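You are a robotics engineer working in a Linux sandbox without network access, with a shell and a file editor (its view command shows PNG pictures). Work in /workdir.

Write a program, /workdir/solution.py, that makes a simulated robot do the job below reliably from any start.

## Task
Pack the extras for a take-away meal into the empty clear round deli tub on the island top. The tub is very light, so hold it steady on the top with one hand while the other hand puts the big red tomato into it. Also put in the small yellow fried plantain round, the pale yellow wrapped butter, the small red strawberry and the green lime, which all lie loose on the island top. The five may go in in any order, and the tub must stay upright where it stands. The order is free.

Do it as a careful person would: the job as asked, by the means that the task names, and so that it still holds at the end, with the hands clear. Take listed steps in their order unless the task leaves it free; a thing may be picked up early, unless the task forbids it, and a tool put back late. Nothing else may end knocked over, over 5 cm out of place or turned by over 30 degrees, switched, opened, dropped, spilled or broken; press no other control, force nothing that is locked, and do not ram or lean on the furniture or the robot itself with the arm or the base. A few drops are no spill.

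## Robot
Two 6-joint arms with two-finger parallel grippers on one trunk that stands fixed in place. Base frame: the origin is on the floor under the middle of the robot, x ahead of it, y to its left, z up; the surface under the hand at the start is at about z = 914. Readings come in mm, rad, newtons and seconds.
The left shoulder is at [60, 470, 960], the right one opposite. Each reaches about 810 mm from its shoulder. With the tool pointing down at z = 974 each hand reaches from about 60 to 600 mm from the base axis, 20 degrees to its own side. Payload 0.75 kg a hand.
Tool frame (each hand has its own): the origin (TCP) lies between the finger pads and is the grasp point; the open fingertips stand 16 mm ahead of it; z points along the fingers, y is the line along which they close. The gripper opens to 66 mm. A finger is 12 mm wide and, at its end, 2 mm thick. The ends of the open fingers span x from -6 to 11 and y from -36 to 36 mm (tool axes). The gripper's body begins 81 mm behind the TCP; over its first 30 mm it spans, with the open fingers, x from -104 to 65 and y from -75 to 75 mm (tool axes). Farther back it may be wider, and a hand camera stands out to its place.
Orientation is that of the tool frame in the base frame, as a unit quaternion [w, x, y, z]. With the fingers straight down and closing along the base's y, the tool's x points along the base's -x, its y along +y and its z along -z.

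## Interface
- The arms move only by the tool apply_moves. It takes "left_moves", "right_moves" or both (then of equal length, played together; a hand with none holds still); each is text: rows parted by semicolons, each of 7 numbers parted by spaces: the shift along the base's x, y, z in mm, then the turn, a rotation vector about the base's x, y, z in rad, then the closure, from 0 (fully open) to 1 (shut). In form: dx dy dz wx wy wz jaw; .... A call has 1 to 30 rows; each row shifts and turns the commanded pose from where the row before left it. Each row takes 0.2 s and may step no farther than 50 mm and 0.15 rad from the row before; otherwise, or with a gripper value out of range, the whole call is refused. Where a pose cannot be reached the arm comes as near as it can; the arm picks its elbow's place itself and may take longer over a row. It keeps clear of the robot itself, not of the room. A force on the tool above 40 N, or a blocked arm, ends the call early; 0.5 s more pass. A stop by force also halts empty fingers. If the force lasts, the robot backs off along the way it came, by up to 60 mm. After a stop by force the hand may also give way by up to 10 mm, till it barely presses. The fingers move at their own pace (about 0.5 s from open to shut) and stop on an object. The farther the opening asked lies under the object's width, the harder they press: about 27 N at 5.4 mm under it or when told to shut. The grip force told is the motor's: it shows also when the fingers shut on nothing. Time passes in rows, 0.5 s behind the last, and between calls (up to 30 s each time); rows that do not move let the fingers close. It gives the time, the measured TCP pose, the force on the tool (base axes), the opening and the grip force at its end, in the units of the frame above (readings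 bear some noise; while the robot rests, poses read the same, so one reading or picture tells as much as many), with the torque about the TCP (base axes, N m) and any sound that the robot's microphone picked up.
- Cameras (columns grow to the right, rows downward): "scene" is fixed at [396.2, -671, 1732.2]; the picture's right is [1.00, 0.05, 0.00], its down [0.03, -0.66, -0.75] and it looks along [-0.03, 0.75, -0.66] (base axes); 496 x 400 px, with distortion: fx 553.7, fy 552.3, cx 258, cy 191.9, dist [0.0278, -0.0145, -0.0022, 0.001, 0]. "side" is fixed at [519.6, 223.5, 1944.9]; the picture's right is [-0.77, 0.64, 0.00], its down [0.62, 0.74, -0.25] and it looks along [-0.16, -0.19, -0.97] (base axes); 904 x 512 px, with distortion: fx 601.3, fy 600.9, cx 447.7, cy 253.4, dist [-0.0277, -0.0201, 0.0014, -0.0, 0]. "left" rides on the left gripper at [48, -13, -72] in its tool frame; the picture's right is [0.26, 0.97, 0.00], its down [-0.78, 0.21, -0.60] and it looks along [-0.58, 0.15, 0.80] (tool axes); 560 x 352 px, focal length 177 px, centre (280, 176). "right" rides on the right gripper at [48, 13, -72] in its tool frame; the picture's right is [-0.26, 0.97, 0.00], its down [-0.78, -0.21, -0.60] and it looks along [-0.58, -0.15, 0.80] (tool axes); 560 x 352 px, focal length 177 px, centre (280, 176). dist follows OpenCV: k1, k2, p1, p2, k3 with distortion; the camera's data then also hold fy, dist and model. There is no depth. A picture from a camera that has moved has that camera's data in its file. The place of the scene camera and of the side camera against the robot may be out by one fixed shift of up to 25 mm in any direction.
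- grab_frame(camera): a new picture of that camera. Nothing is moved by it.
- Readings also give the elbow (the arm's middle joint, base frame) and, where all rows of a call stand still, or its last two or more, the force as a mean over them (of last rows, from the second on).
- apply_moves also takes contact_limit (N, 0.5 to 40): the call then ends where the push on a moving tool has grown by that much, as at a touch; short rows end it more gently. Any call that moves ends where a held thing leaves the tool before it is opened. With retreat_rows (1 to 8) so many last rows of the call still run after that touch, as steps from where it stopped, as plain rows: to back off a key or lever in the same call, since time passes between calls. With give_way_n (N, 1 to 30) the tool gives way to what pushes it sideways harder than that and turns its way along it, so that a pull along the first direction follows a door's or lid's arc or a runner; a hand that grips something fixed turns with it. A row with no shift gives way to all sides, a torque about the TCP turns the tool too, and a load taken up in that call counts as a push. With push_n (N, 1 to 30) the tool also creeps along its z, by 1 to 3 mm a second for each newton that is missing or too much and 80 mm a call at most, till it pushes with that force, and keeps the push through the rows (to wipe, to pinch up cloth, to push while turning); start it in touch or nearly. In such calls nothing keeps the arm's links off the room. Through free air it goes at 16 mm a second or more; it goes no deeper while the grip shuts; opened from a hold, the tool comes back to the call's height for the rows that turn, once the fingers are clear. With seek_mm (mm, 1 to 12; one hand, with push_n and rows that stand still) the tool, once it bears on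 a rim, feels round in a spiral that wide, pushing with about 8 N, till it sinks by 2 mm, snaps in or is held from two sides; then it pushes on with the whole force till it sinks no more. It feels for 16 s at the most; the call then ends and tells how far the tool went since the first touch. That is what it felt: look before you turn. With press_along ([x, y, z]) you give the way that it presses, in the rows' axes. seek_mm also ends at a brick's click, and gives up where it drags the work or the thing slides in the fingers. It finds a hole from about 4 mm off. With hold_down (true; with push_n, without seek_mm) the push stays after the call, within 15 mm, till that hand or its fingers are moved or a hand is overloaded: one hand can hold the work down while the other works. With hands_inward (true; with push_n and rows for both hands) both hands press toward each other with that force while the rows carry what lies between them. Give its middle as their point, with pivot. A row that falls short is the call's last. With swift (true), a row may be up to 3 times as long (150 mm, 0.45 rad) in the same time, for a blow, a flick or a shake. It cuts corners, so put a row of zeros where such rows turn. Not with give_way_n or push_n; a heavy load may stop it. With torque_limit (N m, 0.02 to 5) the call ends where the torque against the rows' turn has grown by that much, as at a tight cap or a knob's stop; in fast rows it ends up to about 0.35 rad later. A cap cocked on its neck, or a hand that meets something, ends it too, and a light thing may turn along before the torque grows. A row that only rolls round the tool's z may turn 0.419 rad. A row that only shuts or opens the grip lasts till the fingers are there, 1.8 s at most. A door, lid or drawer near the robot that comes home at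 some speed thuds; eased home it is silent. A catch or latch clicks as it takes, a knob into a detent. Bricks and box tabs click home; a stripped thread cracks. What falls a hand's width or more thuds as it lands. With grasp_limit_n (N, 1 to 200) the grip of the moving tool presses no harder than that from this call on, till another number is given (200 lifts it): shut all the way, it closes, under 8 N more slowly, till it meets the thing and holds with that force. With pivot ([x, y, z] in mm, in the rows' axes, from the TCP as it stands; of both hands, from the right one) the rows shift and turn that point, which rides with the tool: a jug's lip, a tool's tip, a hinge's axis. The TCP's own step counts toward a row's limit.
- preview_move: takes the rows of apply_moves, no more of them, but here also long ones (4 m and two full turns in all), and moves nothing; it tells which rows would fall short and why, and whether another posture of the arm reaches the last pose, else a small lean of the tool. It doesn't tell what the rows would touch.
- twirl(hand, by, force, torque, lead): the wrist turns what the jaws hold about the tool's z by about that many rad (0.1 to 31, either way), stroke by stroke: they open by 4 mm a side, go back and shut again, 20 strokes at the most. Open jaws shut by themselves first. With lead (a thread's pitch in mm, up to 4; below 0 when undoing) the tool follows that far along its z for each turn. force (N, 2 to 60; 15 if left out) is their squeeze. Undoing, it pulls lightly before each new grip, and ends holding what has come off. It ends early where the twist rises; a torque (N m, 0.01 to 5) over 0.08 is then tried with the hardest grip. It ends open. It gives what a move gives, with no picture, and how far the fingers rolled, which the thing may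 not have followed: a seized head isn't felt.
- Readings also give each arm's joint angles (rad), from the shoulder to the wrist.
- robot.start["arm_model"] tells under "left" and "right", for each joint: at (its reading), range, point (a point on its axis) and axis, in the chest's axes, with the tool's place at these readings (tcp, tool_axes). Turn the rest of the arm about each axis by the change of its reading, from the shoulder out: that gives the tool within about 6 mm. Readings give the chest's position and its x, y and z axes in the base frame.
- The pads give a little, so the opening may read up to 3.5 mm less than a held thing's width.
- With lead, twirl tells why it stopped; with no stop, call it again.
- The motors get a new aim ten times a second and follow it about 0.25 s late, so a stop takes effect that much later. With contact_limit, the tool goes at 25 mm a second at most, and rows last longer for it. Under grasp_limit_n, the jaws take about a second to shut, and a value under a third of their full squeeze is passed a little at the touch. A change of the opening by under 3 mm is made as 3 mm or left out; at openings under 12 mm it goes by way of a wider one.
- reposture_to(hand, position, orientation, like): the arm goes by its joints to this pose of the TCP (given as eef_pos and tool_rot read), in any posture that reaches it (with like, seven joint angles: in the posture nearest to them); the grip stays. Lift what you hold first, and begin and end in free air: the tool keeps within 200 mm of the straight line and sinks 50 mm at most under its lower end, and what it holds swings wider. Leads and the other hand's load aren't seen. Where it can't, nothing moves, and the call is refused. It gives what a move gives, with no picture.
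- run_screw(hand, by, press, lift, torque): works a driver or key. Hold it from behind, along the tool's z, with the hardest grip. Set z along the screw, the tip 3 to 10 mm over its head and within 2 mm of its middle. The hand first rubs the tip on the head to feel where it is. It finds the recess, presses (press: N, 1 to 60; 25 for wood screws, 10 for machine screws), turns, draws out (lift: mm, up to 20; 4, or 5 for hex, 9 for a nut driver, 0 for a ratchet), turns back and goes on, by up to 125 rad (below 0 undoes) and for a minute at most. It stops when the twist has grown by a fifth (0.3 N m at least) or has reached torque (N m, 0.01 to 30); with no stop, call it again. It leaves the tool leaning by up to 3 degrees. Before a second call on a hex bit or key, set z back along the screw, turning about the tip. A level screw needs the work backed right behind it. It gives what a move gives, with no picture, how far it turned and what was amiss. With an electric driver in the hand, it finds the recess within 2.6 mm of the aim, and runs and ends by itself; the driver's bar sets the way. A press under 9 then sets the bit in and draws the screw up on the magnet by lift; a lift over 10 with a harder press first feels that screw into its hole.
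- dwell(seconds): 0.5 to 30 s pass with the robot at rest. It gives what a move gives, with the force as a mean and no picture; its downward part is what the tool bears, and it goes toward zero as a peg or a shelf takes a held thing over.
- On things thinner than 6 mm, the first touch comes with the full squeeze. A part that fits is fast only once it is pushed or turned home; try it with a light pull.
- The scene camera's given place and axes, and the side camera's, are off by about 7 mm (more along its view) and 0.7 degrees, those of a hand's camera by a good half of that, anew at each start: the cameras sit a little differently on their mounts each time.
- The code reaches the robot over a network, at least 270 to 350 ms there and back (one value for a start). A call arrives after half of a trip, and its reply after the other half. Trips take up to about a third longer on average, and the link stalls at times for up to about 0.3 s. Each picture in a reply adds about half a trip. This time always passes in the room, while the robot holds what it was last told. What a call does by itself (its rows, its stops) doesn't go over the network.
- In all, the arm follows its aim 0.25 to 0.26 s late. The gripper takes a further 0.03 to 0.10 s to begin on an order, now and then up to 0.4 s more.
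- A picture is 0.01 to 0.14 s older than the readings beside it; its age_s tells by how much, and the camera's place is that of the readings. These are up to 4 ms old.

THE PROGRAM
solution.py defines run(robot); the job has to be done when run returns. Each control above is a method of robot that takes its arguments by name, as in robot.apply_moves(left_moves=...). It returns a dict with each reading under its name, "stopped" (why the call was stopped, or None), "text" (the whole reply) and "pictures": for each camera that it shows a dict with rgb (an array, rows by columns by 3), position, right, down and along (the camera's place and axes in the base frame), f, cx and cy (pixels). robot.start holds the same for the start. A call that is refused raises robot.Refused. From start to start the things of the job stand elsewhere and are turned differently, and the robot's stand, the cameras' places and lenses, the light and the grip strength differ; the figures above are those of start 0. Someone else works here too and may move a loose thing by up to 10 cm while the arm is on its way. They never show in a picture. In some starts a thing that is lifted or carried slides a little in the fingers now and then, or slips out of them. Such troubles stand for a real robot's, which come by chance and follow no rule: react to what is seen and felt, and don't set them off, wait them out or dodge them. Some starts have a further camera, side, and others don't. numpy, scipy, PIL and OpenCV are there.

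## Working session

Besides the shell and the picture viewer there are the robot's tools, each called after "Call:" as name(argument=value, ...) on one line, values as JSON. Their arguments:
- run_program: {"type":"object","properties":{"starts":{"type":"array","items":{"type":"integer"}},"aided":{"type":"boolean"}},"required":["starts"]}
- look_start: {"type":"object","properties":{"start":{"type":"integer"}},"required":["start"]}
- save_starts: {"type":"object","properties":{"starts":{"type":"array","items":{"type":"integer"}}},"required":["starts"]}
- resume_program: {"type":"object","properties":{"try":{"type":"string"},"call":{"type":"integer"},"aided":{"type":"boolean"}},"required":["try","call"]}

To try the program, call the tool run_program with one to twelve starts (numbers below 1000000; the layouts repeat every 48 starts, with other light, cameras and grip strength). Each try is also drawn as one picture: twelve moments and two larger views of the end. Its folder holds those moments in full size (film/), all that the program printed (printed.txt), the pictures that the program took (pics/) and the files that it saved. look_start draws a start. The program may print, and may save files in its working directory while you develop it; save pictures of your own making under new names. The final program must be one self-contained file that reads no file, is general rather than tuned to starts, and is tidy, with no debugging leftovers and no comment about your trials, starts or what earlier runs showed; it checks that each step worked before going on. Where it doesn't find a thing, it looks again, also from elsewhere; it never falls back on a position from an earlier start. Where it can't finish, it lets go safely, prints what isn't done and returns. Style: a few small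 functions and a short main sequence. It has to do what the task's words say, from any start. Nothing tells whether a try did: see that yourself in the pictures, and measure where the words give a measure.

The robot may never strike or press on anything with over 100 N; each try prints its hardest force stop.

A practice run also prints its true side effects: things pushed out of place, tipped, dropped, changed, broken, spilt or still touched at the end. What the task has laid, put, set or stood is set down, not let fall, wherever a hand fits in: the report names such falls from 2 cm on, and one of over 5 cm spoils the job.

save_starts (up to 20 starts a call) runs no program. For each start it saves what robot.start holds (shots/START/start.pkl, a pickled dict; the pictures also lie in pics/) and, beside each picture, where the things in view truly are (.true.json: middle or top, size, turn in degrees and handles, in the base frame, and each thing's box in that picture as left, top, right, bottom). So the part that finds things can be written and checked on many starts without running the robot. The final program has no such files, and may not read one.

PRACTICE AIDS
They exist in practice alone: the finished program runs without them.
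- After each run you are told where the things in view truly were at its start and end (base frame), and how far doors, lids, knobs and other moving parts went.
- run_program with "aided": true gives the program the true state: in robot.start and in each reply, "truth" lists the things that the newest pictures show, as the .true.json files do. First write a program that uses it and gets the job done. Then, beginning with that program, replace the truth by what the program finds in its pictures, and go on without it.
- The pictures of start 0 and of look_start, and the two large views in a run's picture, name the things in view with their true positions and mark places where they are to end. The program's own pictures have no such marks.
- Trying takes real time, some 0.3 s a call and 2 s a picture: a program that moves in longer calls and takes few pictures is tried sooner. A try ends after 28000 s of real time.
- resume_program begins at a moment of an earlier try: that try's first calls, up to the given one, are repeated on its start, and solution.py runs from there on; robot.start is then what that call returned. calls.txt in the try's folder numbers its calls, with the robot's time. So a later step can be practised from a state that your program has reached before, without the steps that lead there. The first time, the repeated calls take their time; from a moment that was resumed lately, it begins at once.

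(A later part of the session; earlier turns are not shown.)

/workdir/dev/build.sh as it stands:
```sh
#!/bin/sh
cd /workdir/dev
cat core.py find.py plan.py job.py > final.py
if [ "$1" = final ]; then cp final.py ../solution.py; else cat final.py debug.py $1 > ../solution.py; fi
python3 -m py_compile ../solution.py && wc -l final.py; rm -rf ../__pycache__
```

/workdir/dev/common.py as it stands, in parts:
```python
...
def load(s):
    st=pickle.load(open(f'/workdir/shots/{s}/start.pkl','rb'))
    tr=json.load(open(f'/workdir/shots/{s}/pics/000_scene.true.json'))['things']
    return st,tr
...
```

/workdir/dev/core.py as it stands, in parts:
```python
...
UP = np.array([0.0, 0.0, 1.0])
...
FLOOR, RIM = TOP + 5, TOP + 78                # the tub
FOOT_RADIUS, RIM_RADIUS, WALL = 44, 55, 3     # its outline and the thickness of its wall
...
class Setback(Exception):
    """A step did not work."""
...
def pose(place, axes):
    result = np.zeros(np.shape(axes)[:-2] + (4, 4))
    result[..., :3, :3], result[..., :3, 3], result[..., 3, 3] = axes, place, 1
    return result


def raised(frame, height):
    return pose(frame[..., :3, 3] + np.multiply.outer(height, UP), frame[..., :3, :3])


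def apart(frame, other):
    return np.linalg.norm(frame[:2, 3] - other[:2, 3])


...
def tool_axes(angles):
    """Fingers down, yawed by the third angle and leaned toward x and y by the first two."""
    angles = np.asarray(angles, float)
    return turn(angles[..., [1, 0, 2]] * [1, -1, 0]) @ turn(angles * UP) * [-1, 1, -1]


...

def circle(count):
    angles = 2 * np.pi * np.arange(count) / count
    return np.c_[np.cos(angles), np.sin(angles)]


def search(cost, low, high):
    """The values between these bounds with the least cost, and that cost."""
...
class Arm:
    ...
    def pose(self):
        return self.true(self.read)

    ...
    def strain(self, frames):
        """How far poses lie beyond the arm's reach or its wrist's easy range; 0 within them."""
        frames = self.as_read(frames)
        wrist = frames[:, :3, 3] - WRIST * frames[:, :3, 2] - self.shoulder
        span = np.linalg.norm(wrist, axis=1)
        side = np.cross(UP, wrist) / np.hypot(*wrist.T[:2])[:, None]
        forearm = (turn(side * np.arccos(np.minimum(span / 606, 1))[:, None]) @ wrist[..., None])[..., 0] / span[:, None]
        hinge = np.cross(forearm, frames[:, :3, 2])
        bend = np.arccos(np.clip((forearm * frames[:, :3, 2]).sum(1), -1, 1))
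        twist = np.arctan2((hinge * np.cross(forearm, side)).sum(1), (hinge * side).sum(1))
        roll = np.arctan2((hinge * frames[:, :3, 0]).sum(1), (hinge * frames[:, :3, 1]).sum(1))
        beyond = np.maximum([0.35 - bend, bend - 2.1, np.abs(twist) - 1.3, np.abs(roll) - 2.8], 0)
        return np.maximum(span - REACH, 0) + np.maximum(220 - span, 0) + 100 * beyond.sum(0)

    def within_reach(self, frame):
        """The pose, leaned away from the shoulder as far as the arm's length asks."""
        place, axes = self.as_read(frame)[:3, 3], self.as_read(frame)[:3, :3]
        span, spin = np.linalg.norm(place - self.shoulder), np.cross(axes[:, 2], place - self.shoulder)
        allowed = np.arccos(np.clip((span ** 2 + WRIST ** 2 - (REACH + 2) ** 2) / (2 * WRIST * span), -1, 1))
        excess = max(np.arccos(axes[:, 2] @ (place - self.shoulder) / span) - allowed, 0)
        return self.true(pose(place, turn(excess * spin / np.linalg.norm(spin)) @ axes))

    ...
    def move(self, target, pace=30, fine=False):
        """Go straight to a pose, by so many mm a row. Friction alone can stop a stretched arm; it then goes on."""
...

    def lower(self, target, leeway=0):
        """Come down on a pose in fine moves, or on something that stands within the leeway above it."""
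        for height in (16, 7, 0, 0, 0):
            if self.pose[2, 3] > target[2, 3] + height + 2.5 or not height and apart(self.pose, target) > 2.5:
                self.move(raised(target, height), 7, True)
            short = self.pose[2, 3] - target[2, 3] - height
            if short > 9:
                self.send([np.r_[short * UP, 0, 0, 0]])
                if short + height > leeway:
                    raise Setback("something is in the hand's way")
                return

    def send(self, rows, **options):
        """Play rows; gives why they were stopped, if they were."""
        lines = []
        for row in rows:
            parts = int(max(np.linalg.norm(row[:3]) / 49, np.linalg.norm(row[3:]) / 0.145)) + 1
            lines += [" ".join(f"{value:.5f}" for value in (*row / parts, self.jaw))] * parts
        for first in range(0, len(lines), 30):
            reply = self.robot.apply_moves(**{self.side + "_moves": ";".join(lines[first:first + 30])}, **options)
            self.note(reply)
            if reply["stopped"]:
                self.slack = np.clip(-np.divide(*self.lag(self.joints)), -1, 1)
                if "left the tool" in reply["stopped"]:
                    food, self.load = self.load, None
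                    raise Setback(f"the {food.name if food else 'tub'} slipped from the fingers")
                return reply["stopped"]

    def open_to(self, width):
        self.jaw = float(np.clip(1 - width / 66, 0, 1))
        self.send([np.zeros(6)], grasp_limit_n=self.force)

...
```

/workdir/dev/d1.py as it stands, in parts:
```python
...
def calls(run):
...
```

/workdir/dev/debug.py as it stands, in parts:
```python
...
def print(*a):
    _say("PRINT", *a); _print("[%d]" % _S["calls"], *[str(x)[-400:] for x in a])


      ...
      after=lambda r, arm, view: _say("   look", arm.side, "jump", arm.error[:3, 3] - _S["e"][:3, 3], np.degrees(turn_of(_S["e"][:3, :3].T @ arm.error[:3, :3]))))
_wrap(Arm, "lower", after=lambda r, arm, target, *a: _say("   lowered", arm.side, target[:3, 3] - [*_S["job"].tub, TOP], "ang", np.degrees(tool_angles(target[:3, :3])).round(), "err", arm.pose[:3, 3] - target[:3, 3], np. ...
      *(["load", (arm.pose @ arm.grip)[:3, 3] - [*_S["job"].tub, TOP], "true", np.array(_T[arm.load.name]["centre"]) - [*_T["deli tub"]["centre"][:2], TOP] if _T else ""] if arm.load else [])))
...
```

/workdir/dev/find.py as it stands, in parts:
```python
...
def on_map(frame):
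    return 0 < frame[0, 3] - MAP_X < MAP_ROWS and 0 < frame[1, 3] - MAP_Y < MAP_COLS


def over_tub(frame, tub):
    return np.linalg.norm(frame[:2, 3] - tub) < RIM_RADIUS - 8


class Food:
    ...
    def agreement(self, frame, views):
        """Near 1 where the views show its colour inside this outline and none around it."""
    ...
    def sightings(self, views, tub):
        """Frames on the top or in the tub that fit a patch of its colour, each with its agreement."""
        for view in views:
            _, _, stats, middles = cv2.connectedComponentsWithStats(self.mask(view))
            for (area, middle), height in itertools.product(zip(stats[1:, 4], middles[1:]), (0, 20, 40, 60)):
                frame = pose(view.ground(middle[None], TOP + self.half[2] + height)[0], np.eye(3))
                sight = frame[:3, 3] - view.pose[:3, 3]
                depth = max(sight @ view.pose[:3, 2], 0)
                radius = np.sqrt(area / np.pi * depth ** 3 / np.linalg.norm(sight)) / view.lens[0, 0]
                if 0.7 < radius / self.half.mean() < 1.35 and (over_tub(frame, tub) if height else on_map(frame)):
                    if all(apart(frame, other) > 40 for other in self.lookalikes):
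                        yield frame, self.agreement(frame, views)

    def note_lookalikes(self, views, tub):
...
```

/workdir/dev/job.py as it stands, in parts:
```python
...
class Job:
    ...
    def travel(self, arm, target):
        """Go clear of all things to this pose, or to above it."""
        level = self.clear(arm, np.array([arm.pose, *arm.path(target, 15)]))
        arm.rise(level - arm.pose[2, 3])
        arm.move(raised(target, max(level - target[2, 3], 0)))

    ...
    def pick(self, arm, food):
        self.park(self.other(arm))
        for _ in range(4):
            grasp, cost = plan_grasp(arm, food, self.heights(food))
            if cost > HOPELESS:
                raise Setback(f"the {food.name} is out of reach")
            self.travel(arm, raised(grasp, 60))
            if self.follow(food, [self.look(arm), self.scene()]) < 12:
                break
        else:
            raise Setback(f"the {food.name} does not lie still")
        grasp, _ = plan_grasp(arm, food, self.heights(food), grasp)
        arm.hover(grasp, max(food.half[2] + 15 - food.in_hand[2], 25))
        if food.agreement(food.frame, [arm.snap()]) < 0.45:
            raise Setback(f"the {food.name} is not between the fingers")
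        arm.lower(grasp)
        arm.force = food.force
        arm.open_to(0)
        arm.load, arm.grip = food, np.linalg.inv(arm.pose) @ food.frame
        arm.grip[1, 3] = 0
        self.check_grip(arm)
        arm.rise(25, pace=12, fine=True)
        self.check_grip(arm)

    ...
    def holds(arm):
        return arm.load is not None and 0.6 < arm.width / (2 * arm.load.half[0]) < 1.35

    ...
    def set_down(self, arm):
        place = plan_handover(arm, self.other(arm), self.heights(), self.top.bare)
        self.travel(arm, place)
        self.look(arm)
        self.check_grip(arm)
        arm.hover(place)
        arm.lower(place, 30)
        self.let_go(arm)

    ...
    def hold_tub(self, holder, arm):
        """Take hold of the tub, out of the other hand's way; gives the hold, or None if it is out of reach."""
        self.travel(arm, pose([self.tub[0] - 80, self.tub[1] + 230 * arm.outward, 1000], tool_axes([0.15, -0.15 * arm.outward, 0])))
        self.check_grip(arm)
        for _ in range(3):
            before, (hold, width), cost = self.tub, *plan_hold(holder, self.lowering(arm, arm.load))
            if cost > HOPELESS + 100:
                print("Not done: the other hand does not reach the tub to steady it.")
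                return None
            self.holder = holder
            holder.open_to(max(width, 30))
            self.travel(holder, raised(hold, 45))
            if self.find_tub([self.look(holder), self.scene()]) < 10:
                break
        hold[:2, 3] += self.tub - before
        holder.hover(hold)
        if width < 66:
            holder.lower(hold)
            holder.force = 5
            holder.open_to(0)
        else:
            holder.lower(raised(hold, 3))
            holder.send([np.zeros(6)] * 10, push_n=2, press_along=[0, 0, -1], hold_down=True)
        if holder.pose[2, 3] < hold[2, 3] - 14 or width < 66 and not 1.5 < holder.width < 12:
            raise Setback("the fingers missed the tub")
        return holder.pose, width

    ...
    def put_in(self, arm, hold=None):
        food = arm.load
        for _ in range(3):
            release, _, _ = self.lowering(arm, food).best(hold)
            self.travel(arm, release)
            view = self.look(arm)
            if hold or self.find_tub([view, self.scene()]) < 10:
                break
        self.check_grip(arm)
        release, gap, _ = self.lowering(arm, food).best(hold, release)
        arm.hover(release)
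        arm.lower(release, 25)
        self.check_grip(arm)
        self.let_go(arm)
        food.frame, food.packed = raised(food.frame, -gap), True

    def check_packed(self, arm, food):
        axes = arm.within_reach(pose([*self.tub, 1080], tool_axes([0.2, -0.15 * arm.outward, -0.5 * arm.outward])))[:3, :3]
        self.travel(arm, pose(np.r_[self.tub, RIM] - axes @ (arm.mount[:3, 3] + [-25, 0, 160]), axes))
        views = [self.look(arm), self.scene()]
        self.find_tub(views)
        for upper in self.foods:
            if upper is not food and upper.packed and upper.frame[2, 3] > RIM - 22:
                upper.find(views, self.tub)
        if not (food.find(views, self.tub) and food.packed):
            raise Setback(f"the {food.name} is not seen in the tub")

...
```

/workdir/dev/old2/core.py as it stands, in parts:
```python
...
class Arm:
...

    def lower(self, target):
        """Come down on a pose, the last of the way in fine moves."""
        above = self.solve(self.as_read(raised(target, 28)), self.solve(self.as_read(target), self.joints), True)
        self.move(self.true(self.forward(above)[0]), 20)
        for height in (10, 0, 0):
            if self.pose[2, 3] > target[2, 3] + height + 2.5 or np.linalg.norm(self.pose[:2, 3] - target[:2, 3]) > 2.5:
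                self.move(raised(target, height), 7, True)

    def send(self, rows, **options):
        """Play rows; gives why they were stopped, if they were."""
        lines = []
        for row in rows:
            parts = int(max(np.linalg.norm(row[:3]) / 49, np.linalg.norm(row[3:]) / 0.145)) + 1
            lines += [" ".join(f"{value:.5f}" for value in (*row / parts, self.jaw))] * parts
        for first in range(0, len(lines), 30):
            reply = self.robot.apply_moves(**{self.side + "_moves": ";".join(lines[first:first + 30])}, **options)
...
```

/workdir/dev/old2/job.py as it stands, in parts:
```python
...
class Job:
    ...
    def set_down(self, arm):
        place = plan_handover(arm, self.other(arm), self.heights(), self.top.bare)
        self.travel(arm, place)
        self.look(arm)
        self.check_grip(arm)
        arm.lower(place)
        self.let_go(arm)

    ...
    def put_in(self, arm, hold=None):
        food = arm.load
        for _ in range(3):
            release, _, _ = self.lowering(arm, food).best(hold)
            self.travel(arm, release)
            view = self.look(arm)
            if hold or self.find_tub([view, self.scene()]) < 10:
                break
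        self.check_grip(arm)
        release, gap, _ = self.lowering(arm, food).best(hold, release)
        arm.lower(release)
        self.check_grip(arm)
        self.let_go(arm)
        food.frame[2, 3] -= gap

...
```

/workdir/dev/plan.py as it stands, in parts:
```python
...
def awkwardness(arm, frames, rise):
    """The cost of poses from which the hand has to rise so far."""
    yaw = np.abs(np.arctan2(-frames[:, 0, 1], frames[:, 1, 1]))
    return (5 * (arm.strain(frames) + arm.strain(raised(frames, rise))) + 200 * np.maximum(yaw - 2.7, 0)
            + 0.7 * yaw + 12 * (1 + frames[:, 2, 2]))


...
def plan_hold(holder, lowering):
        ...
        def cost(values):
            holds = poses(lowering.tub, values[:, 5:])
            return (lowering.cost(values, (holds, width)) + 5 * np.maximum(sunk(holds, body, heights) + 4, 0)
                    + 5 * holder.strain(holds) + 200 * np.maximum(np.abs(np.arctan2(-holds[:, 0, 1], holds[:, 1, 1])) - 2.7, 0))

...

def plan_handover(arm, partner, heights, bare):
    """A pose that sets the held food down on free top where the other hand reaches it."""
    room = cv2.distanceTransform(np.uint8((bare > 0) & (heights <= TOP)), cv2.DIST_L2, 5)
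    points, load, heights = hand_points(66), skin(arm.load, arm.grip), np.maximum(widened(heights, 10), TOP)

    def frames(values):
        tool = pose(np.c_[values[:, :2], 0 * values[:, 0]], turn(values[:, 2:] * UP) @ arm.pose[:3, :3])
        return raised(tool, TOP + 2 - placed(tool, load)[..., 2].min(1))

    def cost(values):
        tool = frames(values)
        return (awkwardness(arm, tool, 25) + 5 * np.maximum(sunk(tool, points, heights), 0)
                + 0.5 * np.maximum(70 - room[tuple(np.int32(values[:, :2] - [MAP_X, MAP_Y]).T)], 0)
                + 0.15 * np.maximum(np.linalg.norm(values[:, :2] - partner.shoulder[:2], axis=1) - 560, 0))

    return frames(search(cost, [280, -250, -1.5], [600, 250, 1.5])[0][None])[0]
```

```bash
cd /workdir/dev; python3 - <<'E'
def sub(fn, old, new, count=1):
    s=open(fn).read(); assert s.count(old)>=1,(fn,old); open(fn,'w').write(s.replace(old,new,count))
s=open('core.py').read()
a=s.index('    def lower(self'); b=s.index('    def send(self')
s=s[:a]+'''    def lower(self, target):
        """Come down on a pose in fine steps, or on what stands in the way; gives the height that is left."""
        left, pressed = self.pose[2, 3] - target[2, 3], 0
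        for _ in range(7):
            if pressed > 12 or left < 2.5 and apart(self.pose, target) < 2.5:
                break
            before, asked = left, max(left - 9, 0) * (left > 11)
            self.move(raised(target, asked), 7, True)
            left = self.pose[2, 3] - target[2, 3]
            pressed = max(left - asked, 0) + pressed * (before - left < 3)
        if pressed > 12:
            self.send([np.r_[(pressed - 8) * UP, 0, 0, 0]])
        return left

'''+s[b:]
s=s.replace('''        beyond = np.maximum(''','''        roll += 2 * np.pi * np.round((np.arctan2(wrist[:, 1], wrist[:, 0]) - yaw_of(frames) - roll) / (2 * np.pi))
        beyond = np.maximum(''')
s=s.replace('''def circle(''','''def yaw_of(frames):
    return np.arctan2(-frames[:, 0, 1], frames[:, 1, 1])


def circle(''')
open('core.py','w').write(s)
sub('plan.py','np.abs(np.arctan2(-frames[:, 0, 1], frames[:, 1, 1]))','np.abs(yaw_of(frames))')
sub('plan.py','np.abs(np.arctan2(-holds[:, 0, 1], holds[:, 1, 1]))','np.abs(yaw_of(holds))')
sub('plan.py','''def plan_handover(''','''def plan_look(arm, point):
    """A pose from which the hand's camera looks down on a point as steeply as the arm allows."""
    sight = np.array([-50, 0, 170])

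    def frames(values):
        axes = tool_axes(values)
        return pose(point - axes @ (arm.mount[:3, 3] + sight), axes)

    return frames(search(lambda values: awkwardness(arm, frames(values), 20) + 0.15 * (tool_axes(values) @ sight)[:, 2],
                         [-0.3, -1, -2], [1, 1, 2])[0])


def plan_handover(''')
sub('job.py','''        axes = arm.within_reach(pose([*self.tub, 1080], tool_axes([0.2, -0.15 * arm.outward, -0.5 * arm.outward])))[:3, :3]
        self.travel(arm, pose(np.r_[self.tub, RIM] - axes @ (arm.mount[:3, 3] + [-25, 0, 160]), axes))
''','''        self.travel(arm, plan_look(arm, np.r_[self.tub, RIM]))
''')
sub('job.py','''        arm.lower(grasp)
''','''        if arm.lower(grasp) > 6:
            raise Setback(f"the fingers do not get round the {food.name}")
''')
sub('job.py','arm.lower(place, 30)','arm.lower(place)')
sub('job.py','arm.lower(release, 25)','arm.lower(release)')
sub('job.py','''        if width < 66:
            holder.lower(hold)
            holder.force = 5
            holder.open_to(0)
        else:
            holder.lower(raised(hold, 3))
            holder.send([np.zeros(6)] * 10, push_n=2, press_along=[0, 0, -1], hold_down=True)
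        if holder.pose[2, 3] < hold[2, 3] - 14 or width < 66 and not 1.5 < holder.width < 12:
''','''        if width < 66:
            holder.lower(hold)
            holder.force = 5
            holder.open_to(0)
        else:
            holder.lower(raised(hold, 5))
            holder.send([np.zeros(6)] * 10, push_n=2, press_along=[0, 0, -1], hold_down=True)
        if abs(holder.pose[2, 3] - hold[2, 3]) > 14 or width < 66 and not 1.5 < holder.width < 12:
''')
sub('find.py','''                if 0.7 < radius / self.half.mean() < 1.35 and (over_tub(frame, tub) if height else on_map(frame)):
                    if all(apart(frame, other) > 40 for other in self.lookalikes):
                        yield frame, self.agreement(frame, views)
''','''                beside = on_map(frame) and np.linalg.norm(frame[:2, 3] - tub) > FOOT_RADIUS + self.half[0] - 4
                if (0.7 < radius / self.half.mean() < 1.35 and (over_tub(frame, tub) or beside and not height)
                        and all(apart(frame, other) > 40 for other in self.lookalikes)):
                    yield frame, self.agreement(frame, views)
''')
sub('debug.py','"err", arm.pose[:3, 3] - target[:3, 3], np.degrees','"err", arm.pose[:3, 3] - target[:3, 3], np.degrees')
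E
./build.sh
cat > e.py <<'E'
# end states and setbacks of runs
import pickle,sys,glob,re,numpy as np
for run in sorted(glob.glob('/workdir/runs/'+sys.argv[1]+'*'),key=lambda r:(r.split('_')[0],int(r.split('start')[1]))):
    try: start,C=pickle.load(open(run+'/calls.pkl','rb'))
    except Exception: print(run,'no data'); continue
    T0,T=C[0][3],C[-1][3]; tub=np.array(T['deli tub']['centre']); 
    first=[c[3]['deli tub']['centre'] for c in C if 'deli tub' in c[3]][0]
    out='%-14s %3d tub %4.0f t%d yaw %3d'%(run.split('/')[-1],len(C),np.linalg.norm(tub[:2]-first[:2]),max(c[3]['deli tub']['tilt'] for c in C if 'deli tub' in c[3]),(T['deli tub']['yaw']-[c[3]['deli tub']['yaw'] for c in C if 'deli tub' in c[3]][0]+180)%360-180)
    for n in ('strawberry','tomato','butter','lime','plantain'):
        c=np.array(T[n]['centre'])-[*tub[:2],914]; out+=' | %s r%3.0f z%3.0f'%(n[0],np.hypot(*c[:2]),c[2])
    L=open(run+'/log.txt').read()
    print(out,[re.sub(r'\[ *(\d+) .*?\] PRINT (Setback: )?(the )?',r'\1 ',l)[:50] for l in L.split('\n') if 'PRINT' in l])
E
python3 e.py 018
```

```text
1040 final.py
018_start8     206 tub   13 t1 yaw   3 | s r 25 z 19 | t r 18 z 34 | b r 21 z 76 | l r 30 z 78 | p r 28 z 72 []
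018_start20    218 tub   10 t3 yaw   5 | s r 28 z 17 | t r 14 z 32 | b r 21 z 82 | l r 27 z 70 | p r 29 z 72 ['154 lime is not seen in the tub', '198 plantain is not seen in the tub']
```

Call:
run_program(starts=[0,1,3,4,5,6,17,20], aided=true)

```text
start 0: the program ran to its end; ended at 376 s after 206 calls; force stops 0; side effects: none; picture: runs/019_start0/film.png
truly, at the start (base frame, mm): empty deli tub middle [529.0, 170.0, 953.0], turned 136.0 degrees; tomato middle [384.0, 342.0, 938.0], turned 67.0 degrees; fried plantain round middle [392.0, 190.0, 928.0], turned -23.0 degrees; wrapped butter middle [456.0, 34.0, 945.0], turned 88.0 degrees; hulled strawberry middle [407.0, -147.0, 927.0], turned -29.0 degrees; lime middle [509.0, -140.0, 933.0], turned -121.0 degrees; lid middle [598.0, -475.0, 1032.0], turned 180.0 degrees; yogurt tub middle [598.0, -475.0, 974.0], turned 180.0 degrees; empty blue sachet middle [510.0, -665.0, 925.0], turned -150.0 degrees; lid middle [683.0, -393.0, 1113.0], turned -170.0 degrees; vacuum flask lid middle [684.0, -558.0, 1071.0], turned 155.0 degrees; folded salmon slice middle [517.0, -771.0, 981.0], turned 85.0 degrees; oil bottle middle [683.0, -393.0, 1016.0], turned -170.0 degrees; vacuum flask middle [685.0, -555.0, 989.0], turned 155.0 degrees; folded salmon slice middle [523.0, -788.0, 965.0], turned 116.0 degrees; folded salmon slice middle [441.0, -841.0, 981.0], turned 164.0 degrees
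truly, at the end (base frame, mm): empty deli tub middle [524.0, 161.0, 953.0], turned 133.0 degrees; tomato middle [536.0, 158.0, 946.0], turned 116.0 degrees; fried plantain round middle [552.0, 149.0, 992.0], turned -65.0 degrees; wrapped butter middle [514.0, 183.0, 998.0], turned 13.0 degrees; hulled strawberry middle [523.0, 194.0, 933.0], turned -15.0 degrees; lime middle [516.0, 131.0, 980.0], turned -68.0 degrees; lid middle [598.0, -475.0, 1032.0], turned 180.0 degrees; yogurt tub middle [598.0, -475.0, 974.0], turned 180.0 degrees; empty blue sachet middle [510.0, -665.0, 925.0], turned -150.0 degrees; lid middle [683.0, -393.0, 1113.0], turned -170.0 degrees; kitchen scale tare button middle [644.0, 455.0, 933.0], slid to -0.0 (shut 0.0, open 2.0); oil bottle middle [683.0, -393.0, 1016.0], turned -170.0 degrees; vacuum flask lid middle [684.0, -558.0, 1071.0], turned 155.0 degrees; cutlery top drawer middle [472.0, -545.0, 751.0], slid to 0.0 (shut 0.0, open 298.0); folded salmon slice middle [517.0, -771.0, 981.0], turned 85.0 degrees; vacuum flask middle [685.0, -555.0, 989.0], turned 155.0 degrees
truly, parts that move: lunch box drawer slides from 0 (shut) to 298 (open) mm: 0 at the start, 0 to 0 on the way, 0 at the end; kitchen scale tare button slides from 0 (shut) to 2 (open) mm: -0 at the start, -0 to -0 on the way, -0 at the end; probe thermometer on button slides from 0 (shut) to 3 (open) mm: -0 at the start, -0 to -0 on the way, -0 at the end; cutlery top drawer slides from 0 (shut) to 298 (open) mm: 0 at the start, 0 to 0 on the way, 0 at the end; linen top drawer slides from 0 (shut) to 298 (open) mm: -0 at the start, -0 to -0 on the way, -0 at the end

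start 1: the program ran to its end; ended at 340 s after 194 calls; force stops 0; side effects: none; picture: runs/019_start1/film.png
truly, at the start (base frame, mm): empty deli tub middle [472.0, -65.0, 953.0], turned 175.0 degrees; tomato middle [315.0, 51.0, 938.0], turned -172.0 degrees; fried plantain round middle [282.0, -89.0, 928.0], turned -50.0 degrees; wrapped butter middle [397.0, -216.0, 945.0], turned 178.0 degrees; hulled strawberry middle [535.0, -286.0, 927.0], turned 160.0 degrees; lime middle [351.0, -339.0, 933.0], turned 9.0 degrees; kitchen scale tare button middle [594.0, 405.0, 933.0], slid to -0.0 (shut 0.0, open 2.0); lid middle [633.0, -443.0, 1113.0], turned -170.0 degrees; lid middle [548.0, -525.0, 1032.0], turned 180.0 degrees; kitchen timer start button middle [566.0, 731.0, 948.0], slid to -0.0 (shut 0.0, open 3.0)
truly, at the end (base frame, mm): empty deli tub middle [479.0, -49.0, 953.0], turned 175.0 degrees; tomato middle [469.0, -59.0, 942.0], turned 67.0 degrees; fried plantain round middle [446.0, -29.0, 1007.0], turned -66.0 degrees; wrapped butter middle [495.0, -44.0, 993.0], turned 157.0 degrees; hulled strawberry middle [501.0, -31.0, 931.0], turned 144.0 degrees; lime middle [458.0, -66.0, 986.0], turned 62.0 degrees; lid middle [548.0, -525.0, 1032.0], turned 180.0 degrees; yogurt tub middle [548.0, -525.0, 974.0], turned 180.0 degrees; lid middle [633.0, -443.0, 1113.0], turned -170.0 degrees; oil bottle middle [633.0, -443.0, 1016.0], turned -170.0 degrees; kitchen scale tare button middle [594.0, 405.0, 933.0], slid to -0.0 (shut 0.0, open 2.0); vacuum flask lid middle [634.0, -608.0, 1071.0], turned 155.0 degrees; empty blue sachet middle [460.0, -715.0, 925.0], turned -150.0 degrees; vacuum flask middle [635.0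, -605.0, 989.0], turned 155.0 degrees; cutlery top drawer middle [422.0, -595.0, 751.0], slid to 0.0 (shut 0.0, open 298.0); kitchen scale middle [680.0, 460.0, 923.0], turned -90.0 degrees
truly, parts that move: kitchen scale tare button slides from 0 (shut) to 2 (open) mm: -0 at the start, -0 to -0 on the way, -0 at the end; kitchen timer start button slides from 0 (shut) to 3 (open) mm: -0 at the start, -0 to -0 on the way, -0 at the end; lunch box drawer slides from 0 (shut) to 298 (open) mm: 0 at the start, 0 to 0 on the way, 0 at the end; cutlery top drawer slides from 0 (shut) to 298 (open) mm: 0 at the start, 0 to 0 on the way, 0 at the end; probe thermometer on button slides from 0 (shut) to 3 (open) mm: -0 at the start, -0 to -0 on the way, -0 at the end

start 3: the program ran to its end; ended at 565 s after 300 calls; force stops 0; side effects: none; picture: runs/019_start3/film.png
truly, at the start (base frame, mm): empty deli tub middle [510.0, 131.0, 953.0], turned -134.0 degrees; tomato middle [342.0, 245.0, 938.0], turned 150.0 degrees; fried plantain round middle [368.0, 31.0, 928.0], turned 30.0 degrees; wrapped butter middle [501.0, -34.0, 945.0], turned -83.0 degrees; hulled strawberry middle [567.0, -121.0, 927.0], turned -97.0 degrees; lime middle [427.0, -341.0, 933.0], turned 134.0 degrees
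truly, at the end (base frame, mm): empty deli tub middle [513.0, 126.0, 953.0], turned -128.0 degrees; tomato middle [510.0, 138.0, 942.0], turned -122.0 degrees; fried plantain round middle [489.0, 144.0, 978.0], turned -24.0 degrees; wrapped butter middle [506.0, 104.0, 981.0], turned -158.0 degrees; hulled strawberry middle [536.0, 107.0, 931.0], turned -31.0 degrees; lime middle [529.0, 150.0, 988.0], turned -155.0 degrees; lid middle [598.0, -525.0, 1032.0], turned 180.0 degrees; yogurt tub middle [598.0, -525.0, 974.0], turned 180.0 degrees; lid middle [683.0, -443.0, 1113.0], turned -170.0 degrees; kitchen scale tare button middle [644.0, 405.0, 933.0], slid to -0.0 (shut 0.0, open 2.0); oil bottle middle [683.0, -443.0, 1016.0], turned -170.0 degrees; empty blue sachet middle [510.0, -715.0, 925.0], turned -150.0 degrees; vacuum flask lid middle [684.0, -608.0, 1071.0], turned 155.0 degrees
truly, parts that move: lunch box drawer slides from 0 (shut) to 298 (open) mm: 0 at the start, 0 to 0 on the way, 0 at the end; kitchen scale tare button slides from 0 (shut) to 2 (open) mm: -0 at the start, -0 to -0 on the way, -0 at the end; probe thermometer on button slides from 0 (shut) to 3 (open) mm: -0 at the start, -0 to -0 on the way, -0 at the end; cutlery top drawer slides from 0 (shut) to 298 (open) mm: 0 at the start, 0 to 0 on the way, 0 at the end; linen top drawer slides from 0 (shut) to 298 (open) mm: -0 at the start, -0 to -0 on the way, -0 at the end; kitchen timer start button slides from 0 (shut) to 3 (open) mm: -0 at the start, -0 to -0 on the way, -0 at the end
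[127] Setback: the butter slipped from the fingers
[159] Setback: the butter slipped from the fingers

start 4: the program ran to its end; ended at 373 s after 213 calls; force stops 0; side effects: none; picture: runs/019_start4/film.png
truly, at the start (base frame, mm): empty deli tub middle [454.0, 56.0, 953.0], turned -161.0 degrees; tomato middle [309.0, 83.0, 938.0], turned 108.0 degrees; fried plantain round middle [339.0, -72.0, 928.0], turned 15.0 degrees; wrapped butter middle [297.0, -230.0, 945.0], turned 57.0 degrees; hulled strawberry middle [474.0, -418.0, 927.0], turned 144.0 degrees; lime middle [418.0, -252.0, 933.0], turned -125.0 degrees; kitchen timer dial middle [580.0, 618.0, 954.0], turned to 0.0 degrees (shut 0.0, open 270.0); kitchen timer middle [590.0, 610.0, 929.0], turned -90.0 degrees; kitchen scale tare button middle [594.0, 255.0, 933.0], slid to -0.0 (shut 0.0, open 2.0); lunch box drawer middle [423.0, -165.0, 768.0], slid to 0.0 (shut 0.0, open 298.0)
truly, at the end (base frame, mm): empty deli tub middle [451.0, 48.0, 953.0], turned -162.0 degrees; tomato middle [448.0, 60.0, 942.0], turned -156.0 degrees; fried plantain round middle [423.0, 39.0, 981.0], turned 56.0 degrees; wrapped butter middle [465.0, 26.0, 987.0], turned -136.0 degrees; hulled strawberry middle [462.0, 21.0, 931.0], turned -167.0 degrees; lime middle [445.0, 76.0, 987.0], turned 165.0 degrees; lid middle [548.0, -675.0, 1032.0], turned 180.0 degrees; lid middle [633.0, -593.0, 1113.0], turned -170.0 degrees; yogurt tub middle [548.0, -675.0, 974.0], turned 180.0 degrees; kitchen scale tare button middle [594.0, 255.0, 933.0], slid to -0.0 (shut 0.0, open 2.0); oil bottle middle [633.0, -593.0, 1016.0], turned -170.0 degrees; kitchen timer middle [590.0,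 610.0, 929.0], turned -90.0 degrees; probe thermometer on button middle [682.0, -448.0, 936.0], slid to -0.0 (shut 0.0, open 3.0); linen top drawer middle [413.0, 415.0, 705.0], slid to -0.0 (shut 0.0, open 298.0)
truly, parts that move: kitchen timer dial turns from 0 (shut) to 270 (open) degrees: 0 at the start, 0 to 0 on the way, 0 at the end; kitchen scale tare button slides from 0 (shut) to 2 (open) mm: -0 at the start, -0 to -0 on the way, -0 at the end; lunch box drawer slides from 0 (shut) to 298 (open) mm: 0 at the start, 0 to 0 on the way, 0 at the end; linen top drawer slides from 0 (shut) to 298 (open) mm: -0 at the start, -0 to -0 on the way, -0 at the end; probe thermometer on button slides from 0 (shut) to 3 (open) mm: -0 at the start, -0 to -0 on the way, -0 at the end

start 5: the program ran to its end; ended at 390 s after 212 calls; force stops 0; side effects: none; picture: runs/019_start5/film.png
truly, at the start (base frame, mm): empty deli tub middle [491.0, 82.0, 953.0], turned 127.0 degrees; tomato middle [348.0, 14.0, 938.0], turned 40.0 degrees; fried plantain round middle [466.0, -61.0, 928.0], turned 38.0 degrees; wrapped butter middle [436.0, -146.0, 945.0], turned 77.0 degrees; hulled strawberry middle [603.0, -221.0, 927.0], turned 82.0 degrees; lime middle [325.0, -381.0, 933.0], turned 58.0 degrees; kitchen scale tare button middle [594.0, 355.0, 933.0], slid to -0.0 (shut 0.0, open 2.0); kitchen timer dial middle [580.0, 718.0, 954.0], turned to 0.0 degrees (shut 0.0, open 270.0); kitchen timer middle [590.0, 710.0, 929.0], turned -90.0 degrees
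truly, at the end (base frame, mm): empty deli tub middle [485.0, 73.0, 953.0], turned 139.0 degrees; tomato middle [474.0, 86.0, 942.0], turned 168.0 degrees; fried plantain round middle [520.0, 78.0, 1002.0], turned 52.0 degrees; wrapped butter middle [487.0, 60.0, 988.0], turned -161.0 degrees; hulled strawberry middle [502.0, 52.0, 931.0], turned -122.0 degrees; lime middle [485.0, 108.0, 1002.0], turned 162.0 degrees; lid middle [548.0, -575.0, 1032.0], turned 180.0 degrees; yogurt tub middle [548.0, -575.0, 974.0], turned 180.0 degrees; lid middle [633.0, -493.0, 1113.0], turned -170.0 degrees; kitchen scale tare button middle [594.0, 355.0, 933.0], slid to -0.0 (shut 0.0, open 2.0); oil bottle middle [633.0, -493.0, 1016.0], turned -170.0 degrees; kitchen timer start button middle [566.0, 681.0, 948.0], slid to -0.0 (shut 0.0, open 3.0); vacuum flask lid middle [634.0, -658.0, 1071.0], turned 155.0 degrees; kitchen scale middle [680.0, 410.0, 923.0], turned -90.0 degrees; empty blue sachet middle [460.0, -765.0, 925.0], turned -150.0 degrees; vacuum flask middle [635.0, -655.0, 989.0], turned 155.0 degrees
truly, parts that move: kitchen scale tare button slides from 0 (shut) to 2 (open) mm: -0 at the start, -0 to -0 on the way, -0 at the end; kitchen timer dial turns from 0 (shut) to 270 (open) degrees: 0 at the start, 0 to 0 on the way, 0 at the end; lunch box drawer slides from 0 (shut) to 298 (open) mm: 0 at the start, 0 to 0 on the way, 0 at the end; linen top drawer slides from 0 (shut) to 298 (open) mm: -0 at the start, -0 to -0 on the way, -0 at the end; probe thermometer on button slides from 0 (shut) to 3 (open) mm: -0 at the start, -0 to -0 on the way, -0 at the end; cutlery top drawer slides from 0 (shut) to 298 (open) mm: 0 at the start, 0 to 0 on the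 way, 0 at the end; kitchen timer start button slides from 0 (shut) to 3 (open) mm: -0 at the start, -0 to -0 on the way, -0 at the end

start 6: the program ran to its end; ended at 325 s after 182 calls; force stops 0; side effects: none; picture: runs/019_start6/film.png
truly, at the start (base frame, mm): empty deli tub middle [518.0, 3.0, 953.0], turned -60.0 degrees; tomato middle [501.0, 150.0, 938.0], turned 100.0 degrees; fried plantain round middle [329.0, -104.0, 928.0], turned -15.0 degrees; wrapped butter middle [412.0, -161.0, 945.0], turned 8.0 degrees; hulled strawberry middle [508.0, -173.0, 927.0], turned -89.0 degrees; lime middle [344.0, -273.0, 933.0], turned 4.0 degrees; kitchen scale tare button middle [644.0, 405.0, 933.0], slid to -0.0 (shut 0.0, open 2.0)
truly, at the end (base frame, mm): empty deli tub middle [511.0, -6.0, 953.0], turned -48.0 degrees; tomato middle [525.0, -5.0, 942.0], turned 48.0 degrees; fried plantain round middle [508.0, -38.0, 999.0], turned -100.0 degrees; wrapped butter middle [493.0, 10.0, 989.0], turned 56.0 degrees; hulled strawberry middle [485.0, -9.0, 929.0], turned 43.0 degrees; lime middle [536.0, -12.0, 987.0], turned -43.0 degrees; lid middle [598.0, -525.0, 1032.0], turned 180.0 degrees; yogurt tub middle [598.0, -525.0, 974.0], turned 180.0 degrees; lid middle [683.0, -443.0, 1113.0], turned -170.0 degrees; kitchen scale tare button middle [644.0, 405.0, 933.0], slid to -0.0 (shut 0.0, open 2.0); oil bottle middle [683.0, -443.0, 1016.0], turned -170.0 degrees; empty blue sachet middle [510.0, -715.0, 925.0], turned -150.0 degrees; vacuum flask lid middle [684.0, -608.0, 1071.0], turned 155.0 degrees
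truly, parts that move: kitchen scale tare button slides from 0 (shut) to 2 (open) mm: -0 at the start, -0 to -0 on the way, -0 at the end; lunch box drawer slides from 0 (shut) to 298 (open) mm: 0 at the start, 0 to 0 on the way, 0 at the end; probe thermometer on button slides from 0 (shut) to 3 (open) mm: -0 at the start, -0 to -0 on the way, -0 at the end; cutlery top drawer slides from 0 (shut) to 298 (open) mm: 0 at the start, 0 to 0 on the way, 0 at the end

start 17: the program ran to its end; ended at 362 s after 212 calls; force stops 0; side effects: none; picture: runs/019_start17/film.png
truly, at the start (base frame, mm): empty deli tub middle [465.0, 191.0, 953.0], turned 124.0 degrees; tomato middle [323.0, 314.0, 938.0], turned 120.0 degrees; fried plantain round middle [295.0, 71.0, 928.0], turned 63.0 degrees; wrapped butter middle [439.0, -51.0, 945.0], turned 164.0 degrees; hulled strawberry middle [583.0, 67.0, 927.0], turned -162.0 degrees; lime middle [444.0, -187.0, 933.0], turned -5.0 degrees; lid middle [548.0, -375.0, 1032.0], turned 180.0 degrees; empty blue sachet middle [460.0, -565.0, 925.0], turned -150.0 degrees; folded salmon slice middle [411.0, -698.0, 979.0], turned 163.0 degrees; folded salmon slice middle [467.0, -671.0, 981.0], turned 85.0 degrees; yogurt tub middle [548.0, -375.0, 974.0], turned 180.0 degrees; folded salmon slice middle [445.0, -709.0, 987.0], turned 108.0 degrees; folded salmon slice middle [422.0, -702.0, 956.0], turned 127.0 degrees; folded salmon slice middle [391.0, -741.0, 981.0], turned 164.0 degrees; folded salmon slice middle [473.0, -688.0, 965.0], turned 116.0 degrees; vacuum flask lid middle [634.0, -458.0, 1071.0], turned 155.0 degrees
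truly, at the end (base frame, mm): empty deli tub middle [464.0, 190.0, 953.0], turned 122.0 degrees; tomato middle [459.0, 203.0, 946.0], turned -156.0 degrees; fried plantain round middle [432.0, 191.0, 990.0], turned 75.0 degrees; wrapped butter middle [468.0, 165.0, 988.0], turned -159.0 degrees; hulled strawberry middle [459.0, 160.0, 933.0], turned 170.0 degrees; lime middle [467.0, 218.0, 989.0], turned 55.0 degrees; lid middle [548.0, -375.0, 1032.0], turned 180.0 degrees; yogurt tub middle [548.0, -375.0, 974.0], turned 180.0 degrees; empty blue sachet middle [460.0, -565.0, 925.0], turned -150.0 degrees; folded salmon slice middle [411.0, -698.0, 979.0], turned 163.0 degrees; folded salmon slice middle [467.0, -671.0, 981.0], turned 85.0 degrees; vacuum flask lid middle [634.0, -458.0, 1071.0], turned 155.0 degrees; folded salmon slice middle [422.0, -702.0, 956.0], turned 127.0 degrees; folded salmon slice middle [445.0, -709.0, 987.0], turned 108.0 degrees; lid middle [633.0, -293.0, 1113.0], turned -170.0 degrees; folded salmon slice middle [473.0, -688.0, 965.0], turned 116.0 degrees
truly, parts that move: lunch box drawer slides from 0 (shut) to 298 (open) mm: 0 at the start, 0 to 0 on the way, 0 at the end; probe thermometer on button slides from 0 (shut) to 3 (open) mm: -0 at the start, -0 to -0 on the way, -0 at the end; kitchen scale tare button slides from 0 (shut) to 2 (open) mm: -0 at the start, -0 to -0 on the way, -0 at the end

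start 20: the program ran to its end; ended at 395 s after 225 calls; force stops 0; side effects: none; picture: runs/019_start20/film.png
truly, at the start (base frame, mm): empty deli tub middle [584.0, 32.0, 953.0], turned -118.0 degrees; tomato middle [387.0, 107.0, 938.0], turned 15.0 degrees; fried plantain round middle [526.0, -81.0, 928.0], turned -164.0 degrees; wrapped butter middle [426.0, -318.0, 945.0], turned 127.0 degrees; hulled strawberry middle [701.0, -197.0, 927.0], turned -132.0 degrees; lime middle [479.0, -208.0, 933.0], turned -21.0 degrees
truly, at the end (base frame, mm): empty deli tub middle [574.0, 40.0, 953.0], turned -110.0 degrees; tomato middle [589.0, 41.0, 942.0], turned -54.0 degrees; fried plantain round middle [576.0, 13.0, 991.0], turned 57.0 degrees; wrapped butter middle [553.0, 42.0, 990.0], turned 104.0 degrees; hulled strawberry middle [554.0, 23.0, 929.0], turned 63.0 degrees; lime middle [600.0, 42.0, 985.0], turned -70.0 degrees; lid middle [648.0, -575.0, 1032.0], turned 180.0 degrees; yogurt tub middle [648.0, -575.0, 974.0], turned 180.0 degrees
truly, parts that move: kitchen scale tare button slides from 0 (shut) to 2 (open) mm: -0 at the start, -0 to -0 on the way, -0 at the end; lunch box drawer slides from 0 (shut) to 298 (open) mm: 0 at the start, 0 to 0 on the way, 0 at the end; probe thermometer on button slides from 0 (shut) to 3 (open) mm: -0 at the start, -0 to -0 on the way, -0 at the end; linen top drawer slides from 0 (shut) to 298 (open) mm: -0 at the start, -0 to -0 on the way, -0 at the end
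```

```bash
cd /workdir; ls; ls dev; ls runs | tail -30; wc -l dev/*.py solution.py
```

```text
dev
head.txt
pics
runs
shots
solution.py
start0
a.py
b.py
build.sh
c.py
common.py
core.py
d1.py
d2.py
d3.py
d4.py
d5.py
d6.py
d7.py
d8.py
d9.py
debug.py
e.py
final.py
find.py
h1.py
h2.py
h3.py
job.py
kin.py
lg.py
m.py
old1
old2
p1.py
p2.py
pk.py
pk2.py
plan.py
q1.py
q2.py
q3.py
q4.py
q5.py
q6.py
s1.py
sim.py
t1.py
t10.py
t11.py
t12.py
t13.py
t2.py
t3.py
t4.py
t5.py
t6.py
t7.py
t8.py
t9.py
v.py
v2.py
vis.py
w.sh
x1.py
013_start8
014_start0
014_start15
014_start17
014_start2
014_start20
014_start3
014_start6
014_start8
015_start0
015_start2
015_start8
016_start15
016_start2
016_start3
016_start8
017_start0
017_start15
017_start20
017_start8
018_start20
018_start8
019_start0
019_start1
019_start17
019_start20
019_start3
019_start4
019_start5
019_start6
     6 dev/a.py
    22 dev/b.py
     7 dev/c.py
     7 dev/common.py
   417 dev/core.py
    28 dev/d1.py
    12 dev/d2.py
    39 dev/d3.py
     8 dev/d4.py
    13 dev/d5.py
    10 dev/d6.py
     8 dev/d7.py
    19 dev/d8.py
    24 dev/d9.py
   129 dev/debug.py
    12 dev/e.py
  1040 dev/final.py
   143 dev/find.py
    17 dev/h1.py
    32 dev/h2.py
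    20 dev/h3.py
   285 dev/job.py
    30 dev/kin.py
    19 dev/lg.py
    11 dev/m.py
    27 dev/p1.py
    12 dev/p2.py
    58 dev/pk.py
    76 dev/pk2.py
   195 dev/plan.py
    12 dev/q1.py
    11 dev/q2.py
    28 dev/q3.py
    12 dev/q4.py
     8 dev/q5.py
    23 dev/q6.py
    19 dev/s1.py
    41 dev/sim.py
    21 dev/t1.py
    20 dev/t10.py
    20 dev/t11.py
    13 dev/t12.py
    10 dev/t13.py
    12 dev/t2.py
    20 dev/t3.py
    14 dev/t4.py
    21 dev/t5.py
    20 dev/t6.py
    22 dev/t7.py
    24 dev/t8.py
    15 dev/t9.py
     8 dev/v.py
    15 dev/v2.py
    80 dev/vis.py
    28 dev/x1.py
  1169 solution.py
  4412 total
```

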